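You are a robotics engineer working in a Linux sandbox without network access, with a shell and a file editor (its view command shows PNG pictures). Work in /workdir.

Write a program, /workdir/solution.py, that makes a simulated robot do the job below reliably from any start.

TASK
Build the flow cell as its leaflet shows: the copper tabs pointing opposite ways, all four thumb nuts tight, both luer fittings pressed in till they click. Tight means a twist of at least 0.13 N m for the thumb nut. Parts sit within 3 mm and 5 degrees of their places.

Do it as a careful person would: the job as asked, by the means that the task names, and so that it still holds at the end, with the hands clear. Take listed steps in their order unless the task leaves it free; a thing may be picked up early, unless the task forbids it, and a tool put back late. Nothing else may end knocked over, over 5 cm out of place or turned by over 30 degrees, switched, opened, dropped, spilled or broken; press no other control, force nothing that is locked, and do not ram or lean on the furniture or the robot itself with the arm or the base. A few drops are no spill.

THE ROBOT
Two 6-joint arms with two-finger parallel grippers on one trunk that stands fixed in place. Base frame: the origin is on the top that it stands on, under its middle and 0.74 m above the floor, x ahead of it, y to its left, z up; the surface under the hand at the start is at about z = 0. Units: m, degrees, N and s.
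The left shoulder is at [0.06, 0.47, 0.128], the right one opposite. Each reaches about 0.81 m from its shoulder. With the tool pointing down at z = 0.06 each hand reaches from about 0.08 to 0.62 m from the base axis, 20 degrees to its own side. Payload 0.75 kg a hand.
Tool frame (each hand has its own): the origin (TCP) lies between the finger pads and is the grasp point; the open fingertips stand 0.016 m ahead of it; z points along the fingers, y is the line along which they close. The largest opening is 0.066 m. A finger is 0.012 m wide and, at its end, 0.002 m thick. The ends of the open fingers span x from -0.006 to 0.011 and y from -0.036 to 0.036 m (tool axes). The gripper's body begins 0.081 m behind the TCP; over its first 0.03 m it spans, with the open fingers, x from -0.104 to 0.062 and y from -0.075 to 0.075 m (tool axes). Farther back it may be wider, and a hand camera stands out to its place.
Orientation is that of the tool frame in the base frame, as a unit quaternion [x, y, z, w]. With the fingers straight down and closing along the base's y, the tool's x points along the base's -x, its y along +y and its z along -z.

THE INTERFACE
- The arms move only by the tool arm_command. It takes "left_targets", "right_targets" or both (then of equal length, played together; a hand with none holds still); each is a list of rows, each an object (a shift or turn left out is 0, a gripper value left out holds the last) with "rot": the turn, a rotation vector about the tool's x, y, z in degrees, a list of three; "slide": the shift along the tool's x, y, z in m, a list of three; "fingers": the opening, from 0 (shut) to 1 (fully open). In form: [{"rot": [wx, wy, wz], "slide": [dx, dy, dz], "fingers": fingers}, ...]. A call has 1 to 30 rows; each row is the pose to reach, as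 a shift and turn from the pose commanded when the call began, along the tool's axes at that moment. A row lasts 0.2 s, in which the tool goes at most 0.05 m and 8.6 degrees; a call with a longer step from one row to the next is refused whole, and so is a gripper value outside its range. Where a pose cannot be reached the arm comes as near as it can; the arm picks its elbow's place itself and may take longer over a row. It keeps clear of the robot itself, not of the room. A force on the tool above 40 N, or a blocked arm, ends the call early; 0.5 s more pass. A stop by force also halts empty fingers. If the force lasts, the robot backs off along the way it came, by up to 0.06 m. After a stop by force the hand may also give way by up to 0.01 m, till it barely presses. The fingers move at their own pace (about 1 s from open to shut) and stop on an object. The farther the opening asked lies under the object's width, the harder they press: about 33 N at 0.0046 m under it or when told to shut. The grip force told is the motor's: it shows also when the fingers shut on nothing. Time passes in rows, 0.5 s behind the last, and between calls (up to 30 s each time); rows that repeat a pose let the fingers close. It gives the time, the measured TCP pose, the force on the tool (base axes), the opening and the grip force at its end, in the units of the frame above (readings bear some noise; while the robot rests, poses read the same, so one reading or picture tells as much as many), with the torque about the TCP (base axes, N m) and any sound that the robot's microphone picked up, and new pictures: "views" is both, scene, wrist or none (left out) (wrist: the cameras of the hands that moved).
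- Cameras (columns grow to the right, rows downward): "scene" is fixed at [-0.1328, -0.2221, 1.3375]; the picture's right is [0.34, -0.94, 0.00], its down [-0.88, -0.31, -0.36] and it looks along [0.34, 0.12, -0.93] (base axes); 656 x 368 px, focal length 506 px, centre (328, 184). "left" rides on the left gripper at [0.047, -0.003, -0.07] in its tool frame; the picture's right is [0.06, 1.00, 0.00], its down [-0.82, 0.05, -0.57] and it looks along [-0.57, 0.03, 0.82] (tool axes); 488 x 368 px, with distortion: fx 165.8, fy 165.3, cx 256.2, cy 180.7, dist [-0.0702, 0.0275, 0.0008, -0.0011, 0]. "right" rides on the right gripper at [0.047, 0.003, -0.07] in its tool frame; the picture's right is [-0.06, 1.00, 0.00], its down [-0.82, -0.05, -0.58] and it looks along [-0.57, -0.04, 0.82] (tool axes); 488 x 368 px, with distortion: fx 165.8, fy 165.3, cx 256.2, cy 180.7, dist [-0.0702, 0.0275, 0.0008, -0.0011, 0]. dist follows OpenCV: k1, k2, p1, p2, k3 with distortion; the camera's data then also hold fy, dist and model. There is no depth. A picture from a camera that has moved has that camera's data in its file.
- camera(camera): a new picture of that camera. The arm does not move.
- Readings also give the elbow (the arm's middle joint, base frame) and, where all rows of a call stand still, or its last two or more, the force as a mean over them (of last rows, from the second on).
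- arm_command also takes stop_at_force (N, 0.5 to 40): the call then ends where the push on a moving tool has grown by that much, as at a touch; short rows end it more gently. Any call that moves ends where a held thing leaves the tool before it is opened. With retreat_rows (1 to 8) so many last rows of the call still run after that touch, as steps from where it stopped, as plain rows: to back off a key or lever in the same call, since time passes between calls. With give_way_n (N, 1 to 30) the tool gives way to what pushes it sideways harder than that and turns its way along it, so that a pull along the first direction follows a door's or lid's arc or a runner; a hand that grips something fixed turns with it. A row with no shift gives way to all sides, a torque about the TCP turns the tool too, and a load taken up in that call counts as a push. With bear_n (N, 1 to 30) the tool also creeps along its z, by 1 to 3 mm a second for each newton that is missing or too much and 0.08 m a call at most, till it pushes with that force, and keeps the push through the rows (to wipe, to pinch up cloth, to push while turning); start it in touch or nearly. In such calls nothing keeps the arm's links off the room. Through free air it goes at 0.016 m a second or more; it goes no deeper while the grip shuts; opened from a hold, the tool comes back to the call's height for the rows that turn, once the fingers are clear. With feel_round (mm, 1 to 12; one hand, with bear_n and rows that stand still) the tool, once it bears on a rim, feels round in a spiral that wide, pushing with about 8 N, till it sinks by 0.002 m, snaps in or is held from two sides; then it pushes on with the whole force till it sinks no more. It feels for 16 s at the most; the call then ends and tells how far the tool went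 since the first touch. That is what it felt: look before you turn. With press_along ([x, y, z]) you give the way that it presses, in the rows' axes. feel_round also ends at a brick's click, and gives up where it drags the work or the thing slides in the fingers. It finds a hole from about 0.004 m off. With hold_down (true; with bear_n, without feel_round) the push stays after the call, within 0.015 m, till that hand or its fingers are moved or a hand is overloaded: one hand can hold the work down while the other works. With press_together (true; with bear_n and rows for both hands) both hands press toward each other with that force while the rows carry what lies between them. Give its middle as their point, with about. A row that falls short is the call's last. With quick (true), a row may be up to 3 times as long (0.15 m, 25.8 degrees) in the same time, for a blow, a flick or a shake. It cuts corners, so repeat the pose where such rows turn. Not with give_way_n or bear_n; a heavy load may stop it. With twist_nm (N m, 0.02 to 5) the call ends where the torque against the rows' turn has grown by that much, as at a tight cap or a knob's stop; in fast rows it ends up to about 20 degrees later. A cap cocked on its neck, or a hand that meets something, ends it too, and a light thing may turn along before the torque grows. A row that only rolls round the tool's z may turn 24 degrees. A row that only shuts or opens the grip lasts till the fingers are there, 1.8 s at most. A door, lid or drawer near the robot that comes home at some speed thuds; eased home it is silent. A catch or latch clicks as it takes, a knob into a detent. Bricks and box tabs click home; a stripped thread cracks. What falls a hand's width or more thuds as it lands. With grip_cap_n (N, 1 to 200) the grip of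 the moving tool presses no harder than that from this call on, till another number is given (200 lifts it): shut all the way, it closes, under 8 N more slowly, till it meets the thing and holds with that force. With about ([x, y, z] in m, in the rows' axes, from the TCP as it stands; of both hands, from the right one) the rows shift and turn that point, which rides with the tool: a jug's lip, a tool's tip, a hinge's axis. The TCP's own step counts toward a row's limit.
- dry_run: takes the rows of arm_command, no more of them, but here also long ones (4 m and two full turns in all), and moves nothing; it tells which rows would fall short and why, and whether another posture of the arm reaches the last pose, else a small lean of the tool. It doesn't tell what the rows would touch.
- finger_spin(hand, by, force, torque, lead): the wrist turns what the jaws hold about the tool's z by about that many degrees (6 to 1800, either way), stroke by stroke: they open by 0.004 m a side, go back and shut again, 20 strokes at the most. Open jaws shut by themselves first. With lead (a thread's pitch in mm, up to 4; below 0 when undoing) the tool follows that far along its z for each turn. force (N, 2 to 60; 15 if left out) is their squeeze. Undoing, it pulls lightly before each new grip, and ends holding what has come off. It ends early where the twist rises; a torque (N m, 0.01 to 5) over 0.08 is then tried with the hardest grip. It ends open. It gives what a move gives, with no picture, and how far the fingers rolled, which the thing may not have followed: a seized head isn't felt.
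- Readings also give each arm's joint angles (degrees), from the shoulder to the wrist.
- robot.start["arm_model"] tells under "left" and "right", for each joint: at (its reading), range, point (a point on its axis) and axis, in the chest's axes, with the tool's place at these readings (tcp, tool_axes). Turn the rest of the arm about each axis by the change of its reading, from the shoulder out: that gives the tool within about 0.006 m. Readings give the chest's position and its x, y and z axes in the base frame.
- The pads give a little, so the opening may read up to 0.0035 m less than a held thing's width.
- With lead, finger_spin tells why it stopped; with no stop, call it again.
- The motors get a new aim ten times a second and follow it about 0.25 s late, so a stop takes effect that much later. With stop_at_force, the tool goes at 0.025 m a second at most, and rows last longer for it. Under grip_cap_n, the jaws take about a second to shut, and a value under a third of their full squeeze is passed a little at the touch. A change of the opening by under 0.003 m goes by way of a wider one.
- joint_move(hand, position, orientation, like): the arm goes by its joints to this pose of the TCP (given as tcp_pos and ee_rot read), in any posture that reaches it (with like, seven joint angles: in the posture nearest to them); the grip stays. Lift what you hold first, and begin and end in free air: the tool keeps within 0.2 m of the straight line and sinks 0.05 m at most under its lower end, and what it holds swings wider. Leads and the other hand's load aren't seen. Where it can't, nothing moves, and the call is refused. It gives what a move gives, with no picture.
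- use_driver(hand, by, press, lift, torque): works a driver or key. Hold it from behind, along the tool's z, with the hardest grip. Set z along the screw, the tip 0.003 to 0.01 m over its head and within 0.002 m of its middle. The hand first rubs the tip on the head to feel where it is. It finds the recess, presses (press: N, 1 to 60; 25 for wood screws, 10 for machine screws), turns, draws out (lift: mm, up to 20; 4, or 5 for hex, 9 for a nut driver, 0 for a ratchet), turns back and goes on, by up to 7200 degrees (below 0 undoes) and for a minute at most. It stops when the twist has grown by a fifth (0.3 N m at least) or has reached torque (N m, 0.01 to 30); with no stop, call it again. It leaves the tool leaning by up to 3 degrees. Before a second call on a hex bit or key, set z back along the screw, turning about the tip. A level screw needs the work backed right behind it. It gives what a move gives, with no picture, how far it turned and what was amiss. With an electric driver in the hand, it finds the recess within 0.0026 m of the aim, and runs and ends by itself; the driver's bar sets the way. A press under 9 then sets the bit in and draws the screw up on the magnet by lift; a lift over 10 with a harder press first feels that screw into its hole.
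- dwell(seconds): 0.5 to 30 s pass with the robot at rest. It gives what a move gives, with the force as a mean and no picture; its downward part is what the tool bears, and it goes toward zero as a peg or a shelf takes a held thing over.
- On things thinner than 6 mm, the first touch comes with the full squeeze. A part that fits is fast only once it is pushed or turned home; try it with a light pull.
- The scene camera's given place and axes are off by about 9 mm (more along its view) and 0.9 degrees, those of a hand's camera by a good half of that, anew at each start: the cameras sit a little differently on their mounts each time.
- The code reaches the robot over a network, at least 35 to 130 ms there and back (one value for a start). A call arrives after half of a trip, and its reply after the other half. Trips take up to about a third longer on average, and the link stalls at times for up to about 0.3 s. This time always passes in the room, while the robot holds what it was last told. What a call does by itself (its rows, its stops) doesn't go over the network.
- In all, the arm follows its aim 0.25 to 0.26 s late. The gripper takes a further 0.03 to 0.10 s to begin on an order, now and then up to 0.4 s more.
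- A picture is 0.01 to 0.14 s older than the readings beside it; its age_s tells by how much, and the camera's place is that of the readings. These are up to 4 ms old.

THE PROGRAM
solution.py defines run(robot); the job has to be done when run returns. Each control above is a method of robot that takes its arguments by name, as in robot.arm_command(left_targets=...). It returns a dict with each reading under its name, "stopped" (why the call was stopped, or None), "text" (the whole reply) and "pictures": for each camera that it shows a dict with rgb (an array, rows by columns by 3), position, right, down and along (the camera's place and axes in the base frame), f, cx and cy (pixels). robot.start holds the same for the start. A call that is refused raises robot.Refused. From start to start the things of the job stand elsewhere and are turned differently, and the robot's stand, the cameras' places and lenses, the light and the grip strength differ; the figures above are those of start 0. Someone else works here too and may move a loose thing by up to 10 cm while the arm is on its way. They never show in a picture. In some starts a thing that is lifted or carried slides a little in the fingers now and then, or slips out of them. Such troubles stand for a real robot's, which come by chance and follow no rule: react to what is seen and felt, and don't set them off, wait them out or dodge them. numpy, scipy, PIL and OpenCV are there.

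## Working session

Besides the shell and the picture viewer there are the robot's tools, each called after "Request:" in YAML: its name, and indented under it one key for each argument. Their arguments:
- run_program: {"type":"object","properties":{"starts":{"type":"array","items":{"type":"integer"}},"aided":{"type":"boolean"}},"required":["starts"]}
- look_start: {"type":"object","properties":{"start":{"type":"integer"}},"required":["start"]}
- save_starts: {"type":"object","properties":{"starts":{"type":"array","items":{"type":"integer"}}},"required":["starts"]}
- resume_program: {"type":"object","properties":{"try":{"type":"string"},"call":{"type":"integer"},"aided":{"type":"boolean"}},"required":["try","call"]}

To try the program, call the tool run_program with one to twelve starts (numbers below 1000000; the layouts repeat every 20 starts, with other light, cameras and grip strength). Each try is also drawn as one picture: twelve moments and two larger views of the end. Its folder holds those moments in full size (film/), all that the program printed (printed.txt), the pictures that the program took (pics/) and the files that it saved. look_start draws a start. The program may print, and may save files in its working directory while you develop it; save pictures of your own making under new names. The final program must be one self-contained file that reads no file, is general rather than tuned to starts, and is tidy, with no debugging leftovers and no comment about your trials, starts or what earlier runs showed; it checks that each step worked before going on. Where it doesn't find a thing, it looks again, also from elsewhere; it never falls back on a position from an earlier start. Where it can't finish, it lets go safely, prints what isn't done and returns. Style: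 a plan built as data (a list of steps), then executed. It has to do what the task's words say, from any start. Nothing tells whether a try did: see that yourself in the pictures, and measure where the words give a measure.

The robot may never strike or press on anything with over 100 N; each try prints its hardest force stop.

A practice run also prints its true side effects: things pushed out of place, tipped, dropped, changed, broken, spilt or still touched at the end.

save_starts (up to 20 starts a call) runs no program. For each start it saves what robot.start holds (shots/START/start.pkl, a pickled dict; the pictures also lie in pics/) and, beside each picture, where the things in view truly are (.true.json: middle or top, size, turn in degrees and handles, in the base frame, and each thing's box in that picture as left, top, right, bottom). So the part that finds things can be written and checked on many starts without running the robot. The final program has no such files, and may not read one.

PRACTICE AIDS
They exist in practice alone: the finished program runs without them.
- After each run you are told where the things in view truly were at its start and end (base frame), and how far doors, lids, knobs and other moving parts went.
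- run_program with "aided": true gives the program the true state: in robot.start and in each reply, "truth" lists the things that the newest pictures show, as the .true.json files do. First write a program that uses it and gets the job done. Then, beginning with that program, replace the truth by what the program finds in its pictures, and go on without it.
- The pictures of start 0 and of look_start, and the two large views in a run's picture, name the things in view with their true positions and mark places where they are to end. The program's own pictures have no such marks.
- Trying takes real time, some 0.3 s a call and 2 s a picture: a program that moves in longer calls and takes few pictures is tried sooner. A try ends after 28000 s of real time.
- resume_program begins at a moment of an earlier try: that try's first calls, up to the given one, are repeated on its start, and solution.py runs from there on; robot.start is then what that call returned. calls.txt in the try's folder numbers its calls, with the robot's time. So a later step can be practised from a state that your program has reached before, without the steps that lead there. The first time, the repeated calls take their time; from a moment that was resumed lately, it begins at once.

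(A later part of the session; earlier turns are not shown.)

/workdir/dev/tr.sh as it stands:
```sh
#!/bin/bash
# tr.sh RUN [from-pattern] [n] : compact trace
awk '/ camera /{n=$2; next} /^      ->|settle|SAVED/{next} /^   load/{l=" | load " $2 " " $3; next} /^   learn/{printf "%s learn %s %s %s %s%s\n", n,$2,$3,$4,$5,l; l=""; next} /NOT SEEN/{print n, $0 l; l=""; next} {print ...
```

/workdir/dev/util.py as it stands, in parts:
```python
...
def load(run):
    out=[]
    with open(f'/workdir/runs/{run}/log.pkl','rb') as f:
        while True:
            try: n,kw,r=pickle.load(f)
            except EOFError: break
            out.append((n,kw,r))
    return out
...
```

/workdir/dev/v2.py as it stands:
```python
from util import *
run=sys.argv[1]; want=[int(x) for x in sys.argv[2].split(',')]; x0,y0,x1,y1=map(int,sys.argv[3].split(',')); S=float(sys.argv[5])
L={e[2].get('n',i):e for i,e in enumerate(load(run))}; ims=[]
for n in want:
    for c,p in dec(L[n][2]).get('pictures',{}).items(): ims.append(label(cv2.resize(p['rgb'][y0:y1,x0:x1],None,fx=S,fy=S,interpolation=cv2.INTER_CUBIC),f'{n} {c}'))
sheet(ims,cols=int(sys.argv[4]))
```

```bash
cd /workdir && for r in 103 70; do echo == $r; bash dev/tr.sh 027_start$r | awk '/STEP press_in/{c++} c>=2' | grep -v "learn\|truth:\|candidate\|grope" | cut -c1-110 | awk '/ press /{printf "%s|", substr($0,8); next} {print}' | head -52; done; grep -h "NOT SEEN glimpse" runs/02[67]*/trace.txt | grep -v "0.0 0.0" | awk '{print $(NF-2),$(NF-1),$NF}' | sort | tr '\n' ';'
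```

```text
== 103
STEP press_in luer attempt 0 call 1028
CHOICE luer right 0.14 tilt 0 [ 423.8 -237. 0. -0. 0. ] call 1032
 spot luer [ 423.8 -237. 0. -0. 0. ] [(0.56, [428.0, -262.0, -0.0])]
 stance 0.6 0.97
CHOICE luer right 3.61 tilt 38 [ 434.4 -262.2 -0.6 35.5 0. ] call 1034
 at grip [ 1.4 -1.7 -0.3 0.5 0.7 0.3] 2.2
 width 0.0115 21.7
 bore 1.2107034
 at grip [ 0.1 0.3 -0.3 -0.2 0.1 -0.1] 2.9
 width 0.0116 22.1
TROUBLE press_in luer the luer lay the wrong way round
STEP press_in luer attempt 1 call 1067
CHOICE luer right 1.34 tilt 38 [ 432.9 -262.3 -0. -175.9 0. ] call 1067
 spot lying luer [ 432.9 -262.3 -0. -175.9 0. ] [(0.53, [426.0, -262.0, -0.0])]
 stance 0.63 1.0
CHOICE luer right 1.33 tilt 38 [ 435.1 -261.7 -1.1 3.7 0. ] call 1070
 at grip [-1.2 1.4 -1.1 -0.5 -0.1 -0.4] 1.8
 width 0.0119 22.6
 bore 0.4286622
 miss [ 0.7 0.2 0.1 -0.1 -0.1 -0.2] [1.0, -0.2, 2.4]
 dip 0 [0. 0.]
 miss [-1.5 -0.7 -5.2 -0.1 0. 0.1] [1.0, 1.8, 2.3]
[-1.7 -0.5 -7.5 -0.1 -0. 0.1] 4.1 |[-2.1 -0.4 -7.7 0. 0.3 0.1] 5.5 |[-2.6 -0.3 -7.9 0. 0.5 0.1] 6.9 |[-3. -0.2 -8.1 0.1 0.6 0.1] 9.0 |[-3.4 -0.1 -8.1 0.2 0.9 0.1] 11.7 |[-4.4 0.1 -8.2 0.2 1.3 -0. ] 11.1 |[-4.8 0.3 -8.5 0.2 1.5 0.1] 13.4 |[-5.4 0.5 -9.2 0.3 1.6 0.1] 14.7 |[-5.9 0.7 -9.6 0.4 1.8 0.2] 17.0 |[-6.5 0.6 -9.8 0.5 2. 0.3] 17.0 |[ -6.9 0.5 -10.3 0.3 2.2 0.2] 18.1 |[ -7.4 0.8 -10.6 0.5 2.4 0.3] 19.6 |[ -8. 0.9 -11.3 0.5 2.6 0.4] 20.6 |[ -8.5 0.8 -11.5 0.5 2.9 0.3] 21.1 |TROUBLE press_in luer the luer didn't click
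STEP press_in luer attempt 2 call 1111
CHOICE luer right 0.14 tilt 0 [ 447.9 -261.1 6.4 4.1 0. ] call 1111
 spot luer [ 447.9 -261.1 6.4 4.1 0. ] [(0.53, [430.0, -265.0, -0.0])]
 stance 0.63 0.96
CHOICE luer right 1.45 tilt 38 [ 434.8 -262.2 -1.6 5.6 0. ] call 1113
 at grip [-0.4 1.7 -0.7 -0.4 0.1 -0. ] 2.5
 width 0.0116 21.7
 bore 0.47079164
 miss [-0.4 -0.2 0.6 -0.1 0.3 -0.3] [0.3, -0.3, 2.1]
 dip 0 [0. 0.]
 miss [-2.6 -0.8 -7. 0. 4.2 0.1] [0.7, 0.5, 2.8]
 dip 1 [1. 0.3]
 miss [-0.9 0.2 -1.4 0. 0.4 -0.1] [-0.4, -1.4, 7.4]
 dip 2 [ 1.4 -0.2]
 miss [-1.2 -0.5 -7.7 0.4 0.5 0.2] [1.7, 1.9, 3.8]
 # 1142 arm_command heard: snap
[-1.1 -0. -8.8 0.3 0.5 0.1] 5.1 snap| miss [-1.1 -0. -8.8 0.3 0.5 0. ] [0.2, 1.4, 5.1]
 truth cell base [0.28, -0.038, 0.041] -16.0 0 [0.0, 0.082]
 truth luer fitting [0.268, -0.035, 0.076] 79.0 0 [0.061, 0.091]
 truth cell base [0.28, -0.038, 0.041] -16.0 0 [0.0, 0.082]
 truth copper collector [0.29, -0.041, 0.058] -16.0 0 [0.057, 0.059]
 truth graphite electrode [0.281, -0.038, 0.028] 164.0 0 [0.026, 0.031]
 truth gasket [0.28, -0.038, 0.051] -15.0 0 [0.05, 0.052]
 truth flow frame [0.28, -0.038, 0.046] -16.0 0 [0.042, 0.05]
 truth membrane plate [0.28, -0.038, 0.042] 164.0 0 [0.041, 0.042]
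 truth flow frame [0.28, -0.038, 0.037] 165.0 0 [0.033, 0.041]
 truth gasket [0.28, -0.038, 0.032] -16.0 0 [0.031, 0.033]
 truth graphite electrode [0.281, -0.038, 0.055] -16.0 0 [0.052, 0.057]
 truth copper collector [0.271, -0.035, 0.025] 164.0 0 [0.024, 0.026]
== 70
STEP press_in luer attempt 1 call 1013
 # 1015 arm_command heard: pop
 miss [-0. -0.1 -0.5 -0.3 0.3 0.2] [-0.4, -0.9, 1.3]
 dip 0 [0. 0.]
1024 NOT SEEN glimpse end plate 0.61 0.1 | load 0.91 0.44
 miss [ 0.3 0.8 -5.2 0.2 -0. -0.1] [1.4, 0.5, 2.1]
[ 0.3 0.6 -6.7 0.1 -0.1 -0.1] 4.6 | # 1026 arm_command heard: snap
[ 0.1 0.3 -7.8 0. 0. -0.1] 8.5 snap| miss [ 0.1 0. -7.7 -0. 0.1 -0.1] [1.6, 0.7, 8.5]
 truth cell base [0.336, -0.026, 0.041] -96.0 0 [0.0, 0.082]
 truth luer fitting [0.335, -0.04, 0.076] 129.0 0 [0.061, 0.091]
STEP press_in luer attempt 0 call 1030
CHOICE luer right 0.27 tilt 10 [ 414. -134.6 0. -0. 0. ] call 1030
 spot luer [ 414. -134.6 0. -0. 0. ] [(0.68, [408.0, -152.0, -0.0])]
 stance 0.91 0.71
CHOICE luer right 0.27 tilt 10 [ 407.7 -152.8 2.2 -0. 0. ] call 1032
 at grip [ 0.1 1.4 -1.2 -0.1 -0.3 -0.3] 1.9
 width 0.0118 27.6
 miss [ 0.4 0.3 0.9 -0.3 -0.3 0. ] [0.3, 1.3, 2.0]
 dip 0 [0. 0.]
 miss [ 0. 0.3 -6.5 -0. -0.1 0.1] [1.1, 2.7, 2.7]
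[ 0.4 0.2 -7. -0. -0.3 0. ] 4.1 | # 1052 arm_command heard: snap
[ 0.5 0.1 -8.2 -0. -0.3 0.1] 7.6 snap| miss [ 2.5 0.5 -8.7 -0.3 -3.7 0.1] [-1.4, -0.5, 7.6]
 truth cell base [0.336, -0.026, 0.041] -96.0 0 [0.0, 0.082]
 truth luer fitting [0.338, -0.014, 0.076] 36.0 0 [0.061, 0.091]
 truth luer fitting [0.335, -0.04, 0.076] 129.0 0 [0.061, 0.091]
 truth cell base [0.336, -0.026, 0.041] -96.0 0 [0.0, 0.082]
 truth gasket [0.336, -0.027, 0.032] -97.0 0 [0.031, 0.033]
 truth flow frame [0.336, -0.026, 0.046] -96.0 0 [0.042, 0.05]
 truth flow frame [0.337, -0.026, 0.037] -96.0 0 [0.033, 0.041]
 truth gasket [0.336, -0.026, 0.051] -96.0 0 [0.05, 0.052]
 truth copper collector [0.335, -0.037, 0.058] -96.0 0 [0.057, 0.059]
 truth end plate [0.337, -0.027, 0.064] -96.0 0 [0.059, 0.069]
 truth thumb nut [0.319, 0.012, 0.077] -20.0 0 [0.069, 0.085]
 truth thumb nut [0.361, 0.007, 0.077] 133.0 0 [0.069, 0.085]
 truth thumb nut [0.353, -0.065, 0.077] 72.0 0 [0.069, 0.085]
 truth thumb nut [0.311, -0.06, 0.077] -105.0 0 [0.069, 0.085]
 truth luer fitting [0.338, -0.014, 0.076] 36.0 0 [0.061, 0.091]
 truth luer fitting [0.335, -0.04, 0.076] 129.0 0 [0.061, 0.091]
 truth cover nut [0.315, 0.568, 0.119] -90.0 0 [0.111, 0.127]
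 truth new roller [0.265, 0.44, 0.022] -90.0 0 [0.012, 0.032]
 truth pump cover [0.315, 0.61, 0.107] -90.0 0 [0.103, 0.111]
cell 0.18 0.14;cell 0.18 0.22;cell 0.21 0.16;cell 0.21 0.22;cell 0.26 0.34;cell 0.36 0.47;cell 0.45 0.37;cell 0.46 0.35;cell 0.48 0.16;cell 0.48 0.38;cell 0.5 0.32;cell 0.53 0.35;cell 0.57 0.41;cell 0.58 0.31;cell 0.59 0.32;cell 0.62 0.69;cell 0.63 0.36;plate 0.56 0.25;plate 0.56 0.26;plate 0.61 0.1;plate 0.63 0.23;
```

```bash
cd /workdir && bash dev/tr.sh 027_start70 | awk '/STEP press_in/{c++} c==1' | grep -v "truth:\|candidate\|grope" | cut -c1-110 | awk '/ press /{printf "%s|", substr($0,8); next} {print}' | tail -14; cd dev; python3 - <<'E'
from util import *
import glob
for run in sorted(glob.glob('/workdir/runs/02[67]*')):
    run=run.split('/')[-1]
    print(run,[(e[2].get('n'),e[0][:3],e[2]['heard']) for e in load(run) if e[2].get('heard')])
E
```

```text
983 learn luer 0.92 1.0 innov
CHOICE luer right 0.06 tilt 0 [ 131.6 -244.2 0.6 -0. 0. ] call 983
985 learn luer 0.85 1.0 innov
 at grip [-1. -0.3 0.6 0.3 -0.2 -0.1] 3.3
 width 0.0115 27.6
992 learn cell 0.92 0.99 innov | load 0.92 0.45
994 learn cell 0.91 0.65 innov | load 0.95 0.45
996 learn end plate 0.98 0.17 | load 0.91 0.45
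999 learn end plate 0.91 0.1 | load 0.85 0.45
 miss [-0.2 0.5 -1.9 0.1 0.4 0.3] [0.8, 2.0, 2.9]
 dip 0 [0. 0.]
1002 learn end plate 0.7 0.1 | load 0.91 0.45
 miss [ 0.9 -0.6 -5.9 0.1 -0. 0. ] [0.1, 1.2, 4.7]
[ 0.5 -0.5 -6.9 0.1 0.1 0. ] 9.9 |[ 0.4 -0.5 -6.9 0.2 0. 0. ] 12.5 |[ 0.4 -0.5 -6.9 0.3 -0.1 0. ] 14.3 |[ 0.5 -0.4 -7.4 0.3 -0.2 0.1] 14.0 |[ 0.5 -0.3 -7.5 0.5 -0.3 0.1] 16.8 |[ 0.6 -0.3 -7.4 0.5 -0.5 0.1] 16.3 |[ 0.5 0.2 -7.4 0.6 -0.6 0.1] 17.7 |[ 0.5 0.2 -7.5 0.7 -0.6 0.2] 18.9 |[ 0.6 0.3 -7.5 0.7 -0.7 0.2] 21.1 |[ 0.7 0.5 -7.7 0.7 -0.8 0.2] 24.0 |TROUBLE press_in luer the luer didn't click
026_start60 [(917, 'arm', 'snap'), (949, 'arm', 'snap')]
026_start63 [(948, 'arm', 'snap'), (993, 'arm', 'pop'), (1154, 'arm', 'snap'), (1158, 'arm', 'pop'), (1200, 'arm', 'snap')]
026_start69 [(1137, 'arm', 'snap'), (1165, 'arm', 'snap')]
026_start72 [(989, 'arm', 'snap'), (1018, 'arm', 'snap')]
027_start103 [(1024, 'arm', 'snap'), (1142, 'arm', 'snap')]
027_start61 [(117, 'arm', 'thud')]
027_start62 [(1007, 'arm', 'snap'), (1040, 'arm', 'snap')]
027_start64 [(581, 'arm', 'thud'), (620, 'arm', 'thud'), (621, 'arm', 'thud')]
027_start65 [(968, 'arm', 'snap'), (1006, 'arm', 'snap')]
027_start66 []
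027_start67 [(1075, 'arm', 'snap'), (1113, 'arm', 'snap')]
027_start68 [(1328, 'arm', 'snap'), (1333, 'arm', 'pop'), (1343, 'arm', 'snap'), (1347, 'arm', 'pop'), (1371, 'arm', 'snap'), (1402, 'arm', 'snap')]
027_start70 [(1015, 'arm', 'pop'), (1026, 'arm', 'snap'), (1052, 'arm', 'snap')]
027_start74 [(1037, 'arm', 'snap'), (1066, 'arm', 'snap')]
027_start75 [(1054, 'arm', 'snap'), (1059, 'arm', 'pop'), (1071, 'arm', 'snap'), (1111, 'arm', 'snap')]
027_start83 []
```

```bash
cd /workdir && bash dev/tr.sh 027_start66 | awk '/STEP stack graphite/{p=1} p' | grep -v "truth:\|candidate\|grope\|truth cell" | cut -c1-130 | head -90
```

```text
STEP stack graphite attempt 0 call 42
CHOICE graphite right 1.6 tilt 35 [ 274. -235. 15. 93.9 0. ] call 45
 spot graphite [ 274. -235. 15. 93.9 0. ] [(0.49, [266.0, -232.0, 93.0])]
47 learn graphite 0.98 1.0 innov
CHOICE graphite right 1.6 tilt 35 [ 267.7 -228.7 14.7 95.3 0.1] call 47
50 learn graphite 0.98 1.0 innov
 at grip [-0.7 -0.7 -0.6 0.2 -0.2 -0.1] 3.6
 width 0.0573 33.1
58 NOT SEEN cell 0.89 0.53 | load 0.95 0.89
58 learn cell 0.62 0.6 innov
60 NOT SEEN glimpse cell 0.48 0.38 | load 0.94 0.89
 # 61 arm_command right hand out of reach, approached as far as the arm can: row 1 (row 1: the arm is stretched; short by 0.003 m 
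 # 63 arm_command right hand out of reach, approached as far as the arm can: row 4 (row 4: the arm is stretched; short by 0.003 m 
 # 64 arm_command right hand out of reach, approached as far as the arm can: row 6 (row 6: the arm is stretched; short by 0.003 m 
65 NOT SEEN glimpse cell 0.5 0.32 | load 0.91 0.89
 miss [-1.5 7.3 18.2 -0.1 -0.3 1.1] [0.4, -0.1, -1.6]
70 NOT SEEN glimpse cell 0.53 0.35 | load 0.94 0.89
 miss [ -7.6 5.1 -17.7 1. 1.3 -0.2] [11.1, 13.8, -1.0]
75 NOT SEEN glimpse cell 0.46 0.35 | load 0.96 0.89
 miss [ -5.6 4.8 -26.4 1.8 2.5 -0.1] [7.6, 10.9, -0.8]
80 NOT SEEN glimpse cell 0.57 0.41 | load 0.98 0.89
 miss [-8.6 8.4 -0.3 1.7 2.5 -0.4] [5.3, 5.6, -0.3]
 dip 0 [0. 0.]
82 NOT SEEN glimpse cell 0.45 0.37 | load 0.94 0.89
 miss [ -8.5 7.6 -17.3 2.9 2.7 -0.7] [9.9, 12.7, -0.5]
 down [-9.9 8.9 -2.1 2.6 2.5 -0.5] [8.7, 10.7, 3.8]
STEP bed_down graphite attempt 0 call 85
 CHECK graphite 0.45 0.71 [-0.2 -4.2 12. -1.8 1.5 -0.6]
 truth graphite electrode [0.417, 0.101, 0.023] -95.0 0 [0.02, 0.025]
 truth graphite electrode [0.441, 0.114, 0.018] -90.0 0 [0.015, 0.02]
 pat 0.048 [-3.8 -4.5 -7.8] 0.0
 CHECK graphite 0.47 0.77 [-1.4 -6.3 11.4 -0.3 -1.4 0.4]
 truth graphite electrode [0.417, 0.101, 0.023] -95.0 0 [0.02, 0.025]
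 truth graphite electrode [0.441, 0.114, 0.018] -90.0 0 [0.015, 0.02]
STEP stack gasket attempt 0 call 100
CHOICE gasket left 1.59 tilt 35 [439. 239. 15. 93.9 0. ] call 102
 spot gasket [439. 239. 15. 93.9 0. ] [(0.84, [444.0, 244.0, 87.0]), (0.55, [354.0, 129.0, 87.0])]
104 learn gasket 1.0 1.0 innov
CHOICE gasket left 1.59 tilt 35 [439.9 241.4 15.1 90.6 0.1] call 104
107 learn gasket 0.99 1.0 innov
 at grip [-1. 1.7 0.1 -0.2 -0.2 0.1] 2.9
 width 0.0569 33.1
115 NOT SEEN cell 0.4 0.77 | load 0.92 0.89
115 NOT SEEN cell 0.37 0.77
115 NOT SEEN cell 0.6 0.65
115 NOT SEEN cell 0.26 0.75
117 NOT SEEN cell 0.47 0.81 | load 0.95 0.89
117 NOT SEEN cell 0.48 0.81
117 NOT SEEN cell 0.35 0.77
117 NOT SEEN cell 0.55 0.54
119 NOT SEEN cell 0.32 0.69 | load 0.94 0.89
119 NOT SEEN cell 0.32 0.68
119 NOT SEEN cell 0.93 0.41
119 NOT SEEN cell 0.33 0.59
121 NOT SEEN cell 0.42 0.87 | load 0.87 0.89
121 learn cell 0.68 0.72 innov
123 learn cell 0.78 0.52 innov | load 0.92 0.89
125 learn cell 0.72 0.43 innov | load 0.91 0.89
 miss [-0.9 0.4 0.9 -1. 0.3 0.5] [0.4, 0.2, 2.9]
 dip 0 [0. 0.]
128 learn cell 0.72 0.4 innov | load 0.81 0.89
 miss [-2.3 1. -8.4 -0.1 0.9 -0.1] [1.2, -1.9, 4.3]
 down [-2. 0.8 14.7 0.3 0.7 0. ] [1.0, -3.1, 3.6]
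STEP bed_down gasket attempt 0 call 131
 CHECK gasket 0.99 0.65 [-2.4 1. -4.4 -0.4 0.2 0.2]
 truth gasket [0.361, -0.033, 0.027] -66.0 0 [0.026, 0.028]
 pat 0.048 [-0.6 -2.1 -4.4] 12.0
 CHECK gasket 0.99 0.65 [-2.8 0.7 -4.4 -0.4 0.3 0. ]
 truth gasket [0.361, -0.034, 0.027] -66.0 0 [0.026, 0.028]
STEP stack frame attempt 0 call 148
CHOICE frame right 1.3 tilt 0 [ 364. -223. 15. 93.9 0. ] call 150
 spot frame [ 364. -223. 15. 93.9 0. ] [(0.76, [356.0, -223.0, 93.0])]
152 learn frame 1.0 1.0 innov
CHOICE frame right 1.3 tilt 0 [ 357.1 -222.7 14.9 95.1 0. ] call 152
154 learn frame 0.99 1.0 innov
 at grip [ 2.3 1.7 -8.7 0. 0.1 -0.4] 2.3
TROUBLE stack frame the fingers didn't get hold of the frame
STEP stack frame attempt 1 call 163
CHOICE frame right 1.3 tilt 0 [ 356.9 -221.7 14.9 95. 0. ] call 163
 spot frame [ 356.9 -221.7 14.9 95. 0. ] [(0.77, [357.0, -222.0, 93.0])]
165 learn frame 1.0 1.0 innov
CHOICE frame right 1.3 tilt 0 [ 357. -222.2 15.2 95. 0. ] call 165
167 learn frame 0.99 1.0 innov
 at grip [ 1.1 2.8 -7.8 -0.2 0.2 -0.4] 2.9
 width 0.0573 33.3
178 NOT SEEN cell 0.69 0.88 | load 0.91 0.94
178 learn cell 0.7 0.88 innov
180 learn cell 0.92 0.13 innov | load 0.91 0.94
185 learn cell 0.83 0.14 innov | load 0.94 0.94
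 miss [-0.3 6.1 0.6 1. -0.3 0.1] [7.2, 9.6, 0.0]
```

```bash
cd /workdir && for r in 61 64 70; do echo == $r; grep -h "DROP" runs/027_start$r/trace.txt | tr -s ' '| cut -c1-150;  grep -A1 TROUBLE runs/027_start$r/trace.txt | grep -v "^--" | head -12 | python3 -c "
import sys,re
for l in sys.stdin:
    if 'truth' in l:
        L=eval(l.split('truth:')[1]); print('     ',[x for x in L if x[3]>2 or x[0] in ('nut','luer')])
    else: print(l.strip())"; done; bash dev/tr.sh 027_start61 | awk '/STEP put_on 0 attempt 0/{p=1} p' | grep -v "truth:\|candidate\|grope\|truth cell" | cut -c1-130 | head -62
```

```text
== 61
 DROP frame from [ 341.3 -271.1 14.9 90.3 0. ] at [371.9 -95.4 158.7 90.7 179.4] thud stopped in row 11 (right hand): the held thing left the tool; th
 DROP nut from [ 385.1 -174.3 -2.2 -0.1 0. ] at [ 384.3 -174.9 57.7 29.6 179.4] None stopped in row 1 (right hand): the held thing left the tool; the 
 DROP nut from [ 456.3 -158.8 -1.3 -0.1 0. ] at [ 454.9 -161. 57.2 30. 179.4] None None
TROUBLE stack frame the frame slipped out of the fingers
SAVED 117 clock 278.2 real 640 cpu 101 {'arm_command': (77, 114), 'camera': (40, 44)}
TROUBLE put_on 0 the nut slipped out of the fingers
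SAVED 388 clock 855.9 real 1551 cpu 242 {'arm_command': (265, 419), 'camera': (123, 118)}
TROUBLE put_on 0 the nut slipped out of the fingers
SAVED 397 clock 873.7 real 1573 cpu 249 {'arm_command': (271, 430), 'camera': (126, 120)}
TROUBLE run_down 0 the nut isn't down yet
SAVED 495 clock 1084.4 real 1981 cpu 259 {'arm_command': (358, 819), 'camera': (137, 129)}
TROUBLE run_down 0 the nut isn't down yet
SAVED 568 clock 1243.5 real 2381 cpu 261 {'arm_command': (427, 1213), 'camera': (141, 132)}
TROUBLE run_down 0 the nut isn't down yet
SAVED 641 clock 1408.5 real 2789 cpu 264 {'arm_command': (496, 1615), 'camera': (145, 136)}
== 64
 DROP end plate from [304.3 240.3 15.2 92.4 0.1] at [304.7 243.8 70.9 -87. 160.2] None stopped in row 6 (left hand): the held thing left the tool; the
 DROP nut from [411.8 -18.2 -1. 0. 0. ] at [379.6 -23. 142.4 -70.9 152. ] thud stopped in row 9 (left hand): the held thing left the tool; the command
TROUBLE stack end plate the end plate slipped out of the fingers
SAVED 335 clock 752.9 real 1370 cpu 203 {'arm_command': (232, 366), 'camera': (103, 105)}
TROUBLE put_on 3 the nut slipped out of the fingers
SAVED 581 clock 1301.1 real 2084 cpu 267 {'arm_command': (432, 915), 'camera': (149, 146)}
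TROUBLE run_down 3 the fingers lost the nut
SAVED 623 clock 1386.9 real 2168 cpu 280 {'arm_command': (462, 974), 'camera': (161, 158)}
TROUBLE run_down 3 there is no nut on the rod
SAVED 633 clock 1400.5 real 2182 cpu 282 {'arm_command': (468, 982), 'camera': (165, 161)}
TROUBLE put_on 3 no nut is to be seen
SAVED 664 clock 1451.1 real 2240 cpu 300 {'arm_command': (481, 1002), 'camera': (183, 181)}
TROUBLE put_on 3 no nut is to be seen
SAVED 694 clock 1497.9 real 2297 cpu 318 {'arm_command': (493, 1018), 'camera': (201, 203)}
== 70
 DROP graphite from [447.9 170.4 15.1 94.5 0.1] at [446.1 168.3 64.9 -85.6 170.3] None stopped in row 7 (left hand): the held thing left the tool; the
TROUBLE stack graphite the graphite slipped out of the fingers
SAVED 265 clock 586.9 real 1155 cpu 168 {'arm_command': (184, 268), 'camera': (81, 84)}
TROUBLE put_on 3 the nut doesn't lie as it seemed to
SAVED 558 clock 1224.1 real 2129 cpu 260 {'arm_command': (417, 936), 'camera': (141, 137)}
TROUBLE press_in luer the luer didn't click
SAVED 1012 clock 1943.1 real 3185 cpu 323 {'arm_command': (800, 1861), 'camera': (212, 199)}
STEP put_on 0 attempt 0 call 375
CHOICE nut right 0.04 tilt 0 [ 367.8 -179.2 0. -0. 0. ] call 377
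 spot nut [ 367.8 -179.2 0. -0. 0. ] [(0.73, [384.0, -175.0, -0.0]), (0.76, [309.0, -174.0, -0.0]), (0.65, [453.0, -161.0, -0.0])]
379 learn nut 1.0 1.0 innov
CHOICE nut right 0.03 tilt 0 [ 385.4 -174.6 -2.3 -0.1 0. ] call 379
381 learn nut 1.0 1.0 innov
 at grip [-0.5 0.6 0.8 0. -0.2 0. ] 2.7
 width 0.0193 24.6
 # 388 arm_command stopped in row 1 (right hand): the held thing left the tool; the commanded pose is now the measured one
 DROP nut from [ 385.1 -174.3 -2.2 -0.1 0. ] at [ 384.3 -174.9 57.7 29.6 179.4] None stopped in row 1 (right hand): the held thing
TROUBLE put_on 0 the nut slipped out of the fingers
STEP put_on 0 attempt 1 call 389
CHOICE nut right 0.03 tilt 0 [ 437.1 -166. 0. -0. 0. ] call 389
 spot nut [ 437.1 -166. 0. -0. 0. ] [(0.73, [454.0, -160.0, -0.0]), (0.74, [401.0, -206.0, -0.0]), (0.53, [353.0, -110.0, -0.0])]
391 learn nut 1.0 1.0 innov | load 0.19 0.58
CHOICE nut right 0.03 tilt 0 [ 455.5 -159.7 -1.8 -0.1 0. ] call 391
393 learn nut 1.0 1.0 innov
 at grip [ 0.9 -0.9 0.8 0.2 0.1 0. ] 0.7
 width 0.0199 24.7
 DROP nut from [ 456.3 -158.8 -1.3 -0.1 0. ] at [ 454.9 -161. 57.2 30. 179.4] None None
TROUBLE put_on 0 the nut slipped out of the fingers
STEP put_on 0 attempt 2 call 398
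CHOICE nut right 0.38 tilt 10 [ 338. -111.6 0. -0. 0. ] call 398
 spot nut [ 338. -111.6 0. -0. 0. ] [(0.76, [419.0, -142.0, -0.0]), (0.7, [404.0, -202.0, -0.0]), (0.46, [353.0, -106.0, -0.0])]
401 learn nut 0.96 1.0 innov
CHOICE nut right 0.03 tilt 0 [ 419.8 -140.7 -3.5 1.2 0. ] call 401
405 learn nut 0.79 1.0 innov
 at grip [-0.8 0.4 -1.5 0.2 -0.1 0.1] 2.0
 width 0.0198 24.8
412 learn cell 0.97 1.0 innov | load 0.72 0.7
414 learn cell 0.94 0.93 innov | load 0.75 0.7
417 learn cell 0.89 0.86 innov | load 0.75 0.7
 miss [ 0.7 -0.2 1.3 -0.2 0. 0.3] [0.5, 1.2, 1.6]
 dip 0 [0. 0.]
419 learn cell 0.84 0.77 innov | load 0.73 0.7
 miss [ 1. -0.6 -5.8 -0.2 -0.2 -0.1] [0.9, 0.2, 2.4]
STEP run_down 0 attempt 0 call 421
422 learn cell 0.82 0.97 innov
425 learn cell 0.81 0.93 innov
428 learn cell 0.76 0.91 innov
 straddle right 0 -135 [ 0.4 0.4 -0.3] 179.9
 width 0.0197 24.5
 stroke 0 134 T 0.1 w 0.0197 [ 1.7 0. -0.3]
 width 0.0199 24.4
 stroke 1 134 T 0.1 w 0.0198 [ 1.7 -1.1 -2.3]
 width 0.0197 25.0
 stroke 2 134 T 0.08 w 0.0197 [ 2.5 -2.3 -1.5]
 width 0.0194 24.4
 stroke 3 134 T 0.07 w 0.0194 [ 1.8 -0.8 -0. ]
 width 0.0193 25.5
 stroke 4 134 T 0.08 w 0.0193 [ 1.3 -0.6 -0.4]
 width 0.0195 25.2
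 stroke 5 134 T 0.04 w 0.0195 [ 1.1 -0.2 -0.2]
 width 0.0192 24.8
 stroke 6 134 T 0.09 w 0.0192 [ 1.4 -0.4 -0.7]
 width 0.0195 24.9
 stroke 7 134 T 0.08 w 0.0195 [ 1.4 -0.7 -0.2]
 width 0.0197 24.9
 stroke 8 134 T 0.08 w 0.0197 [ 1.4 -0.5 -0.1]
 width 0.0195 25.2
 stroke 9 134 T 0.09 w 0.0195 [ 1. -0.2 0.1]
 width 0.0194 24.9
```

```bash
cd /workdir && grep "truth thumb nut" runs/027_start61/trace.txt | head -8; grep -h "truth:" runs/027_start61/trace.txt | head -3 | python3 -c "
import sys
for l in sys.stdin:
    L=eval(l.split('truth:')[1]); print('     ',[x for x in L if x[3]>2 or x[0] in ('nut','luer')])"; grep -h "truth:" runs/027_start64/trace.txt | head -4 | python3 -c "
import sys
for l in sys.stdin:
    L=eval(l.split('truth:')[1]); print('     ',[x for x in L if x[3]>2 or x[0] in ('nut','luer')])"; bash dev/tr.sh 027_start64 | awk '/STEP put_on 3 attempt 0/{p=1} p' | grep -v "truth:\|candidate\|grope\|truth cell" | cut -c1-130 | head -42; cd dev;  python3 v2.py 027_start61 381,401,405,412,419,425 190,60,330,220 6 1.7; cp ../tmp/a.png ../tmp/b.png
```

```text
      truth thumb nut [0.412, -0.208, 0.008] -106.0 180 [0.0, 0.016]
      truth thumb nut [0.216, -0.09, 0.077] 140.0 180 [0.069, 0.085]
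      truth thumb nut [0.319, -0.175, 0.008] 44.0 0 [0.0, 0.016]
      truth thumb nut [0.365, -0.111, 0.008] 124.0 0 [0.0, 0.016]
      [('nut', [395, -178, 8], 164.0, 0), ('nut', [465, -164, 8], 155.0, 0), ('nut', [319, -175, 8], 44.0, 0), ('nut', [365, -111, 8], 124.0, 0)]
      [('nut', [412, -208, 8], -106.0, 180), ('nut', [465, -164, 8], 155.0, 0), ('nut', [319, -175, 8], 44.0, 0), ('nut', [365, -111, 8], 124.0, 0), ('luer', [283, -506, 15], -169.0, 0)]
      [('nut', [412, -208, 8], -106.0, 180), ('nut', [429, -148, 8], -36.0, 180), ('nut', [319, -175, 8], 44.0, 0), ('nut', [365, -111, 8], 124.0, 0), ('luer', [283, -506, 15], -169.0, 0)]
      [('nut', [406, -66, 8], 94.0, 0), ('nut', [207, -40, 8], -141.0, 0), ('nut', [414, -16, 8], -180.0, 0), ('nut', [189, -184, 8], 106.0, 0)]
      [('nut', [403, -48, 8], 53.0, 180), ('luer', [187, -112, 15], -23.0, 0)]
      [('nut', [-337, -123, -729], 3.0, 90), ('luer', [65, -59, 7], 154.0, 90)]
      [('nut', [-337, -123, -729], 3.0, 90), ('luer', [65, -59, 7], 154.0, 90)]
STEP put_on 3 attempt 0 call 563
CHOICE nut right 0.65 tilt 20 [412.3 -34. 0. -0. 0. ] call 563
 spot nut [412.3 -34. 0. -0. 0. ] [(0.26, [421.0, -24.0, -0.0])]
565 NOT SEEN nut 0.64 1.0
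 spot nut [412.3 -34. 0. -0. 0. ] [(0.41, [423.0, -31.0, -0.0])]
567 learn nut 0.98 1.0 innov
CHOICE nut left 0.68 tilt 28 [419.3 -20.3 0.3 -0. 0. ] call 567
 spot nut [419.3 -20.3 0.3 -0. 0. ] [(0.63, [411.0, -16.0, -0.0])]
571 learn nut 0.99 1.0 innov
CHOICE nut left 0.67 tilt 28 [411.4 -18.8 -1.7 0. 0. ] call 571
574 learn nut 0.97 1.0 innov
 at grip [-0.6 -0.4 -1.1 0.1 0.1 0. ] 3.2
 width 0.0198 31.1
 # 581 arm_command heard: thud|stopped in row 9 (left hand): the held thing left the tool; the commanded pose is now the measured 
 DROP nut from [411.8 -18.2 -1. 0. 0. ] at [379.6 -23. 142.4 -70.9 152. ] thud stopped in row 9 (left hand): the held thing left t
TROUBLE put_on 3 the nut slipped out of the fingers
STEP put_on 3 attempt 1 call 582
CHOICE nut right 0.75 tilt 10 [400.8 -65.4 0. -0. 0. ] call 584
 spot nut [400.8 -65.4 0. -0. 0. ] [(0.3, [409.0, -52.0, -0.0])]
587 learn nut 0.87 1.0 innov | load 0.97 0.74
CHOICE nut right 0.71 tilt 28 [409. -50.9 -2.6 0.6 0. ] call 587
590 learn nut 0.82 1.0 innov
 at grip [-1.7 -1.3 -3.4 0.2 -0.3 0.2] 6.3
 width 0.0196 30.8
598 learn cell 0.83 0.9 innov | load 0.61 0.7
600 learn cell 0.88 0.59 innov | load 0.57 0.7
603 learn cell 0.9 0.58 innov | load 0.55 0.7
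 miss [-0.5 -0.2 -0.7 0.2 -0.2 -0. ] [-1.5, 0.7, 2.2]
 dip 0 [0. 0.]
606 learn cell 0.9 0.56 innov | load 0.57 0.7
 miss [ 0.2 2.6 -5. 0.9 0.4 0. ] [0.1, 0.8, 7.2]
STEP run_down 3 attempt 0 call 608
609 learn cell 0.78 0.83 innov
612 learn cell 0.79 1.0 innov
615 learn cell 0.79 0.99 innov
 truth thumb nut [0.298, -0.114, 0.079] -96.0 90 [0.066, 0.092]
 straddle right 3 -135 [-0.9 -1.5 -1.4] 179.9
 width 0.0195 31.2
 stroke 0 134 T 0.1 w 0.0194 [ 1.8 -2.8 -0.6]
 # 620 arm_command heard: thud
 # 621 arm_command heard: thud
 width 0.0042 31.2
```

View /workdir/tmp/b.png

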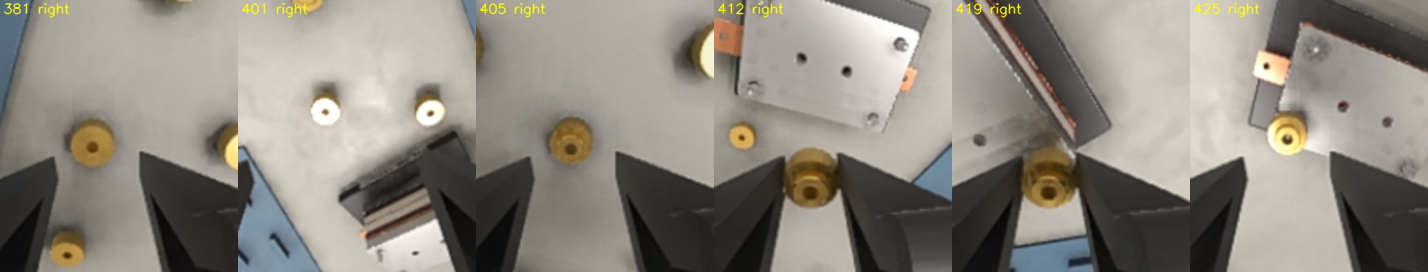

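```bash
cd /workdir/dev && cat ds.py | head -30; python3 v2.py 027_start61 405,412,425,428 215,110,290,200 4 4.5; cp ../tmp/a.png ../tmp/b.png; python3 v2.py 027_start64 587,590,598,609,612,615 170,60,340,230 6 1.4; python3 -c "
import cv2,numpy as np
a=cv2.imread('/workdir/tmp/b.png');b=cv2.imread('/workdir/tmp/a.png');w=max(a.shape[1],b.shape[1])
cv2.imwrite('/workdir/tmp/a.png',np.vstack([np.pad(x,((0,0),(0,w-x.shape[1]),(0,0))) for x in (a,b)]))"
```

```text
from util import *
import zlib,glob
def records(m,run,what):
    L={e[2].get('n',i):e[2] for i,e in enumerate(load(run))}
    alltruth=[]
    for r in L.values():
        if r.get('truth'): alltruth+=[p for p in m.truth_parts(r['truth']) if p.pose[2,3]<.017]
    f=open(f'/workdir/tmp/ds/{run}.pkl','rb')
    while True:
        try: e=pickle.load(f)
        except Exception: return
        if e[0]!=what: continue
        n,c=e[1]['tag']; v=m.View(dec(L[n])['pictures'][c]); v.pose=e[1]['pose']; v.covers=e[1]['covers']
        v.clear=np.frombuffer(zlib.decompress(e[1]['clear']),'u1').reshape(v.clear.shape).astype('f4')
        yield n,c,v,e[2:],m.truth_parts(L[n]['truth']),alltruth
def part(m,p):
    return m.Cell(p[0],p[1],1.0,[m.Part(*q) for q in p[2]]) if p[2] is not None else m.Part(p[0],p[1])
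def runs(): return [os.path.basename(f)[:-4] for f in sorted(glob.glob('/workdir/tmp/ds/*.pkl'))]
def module():
    os.chdir('/tmp'); m=src('rec.py'); m.View.fit=m._fit; np.set_printoptions(precision=2,suppress=True,linewidth=200); return m
```

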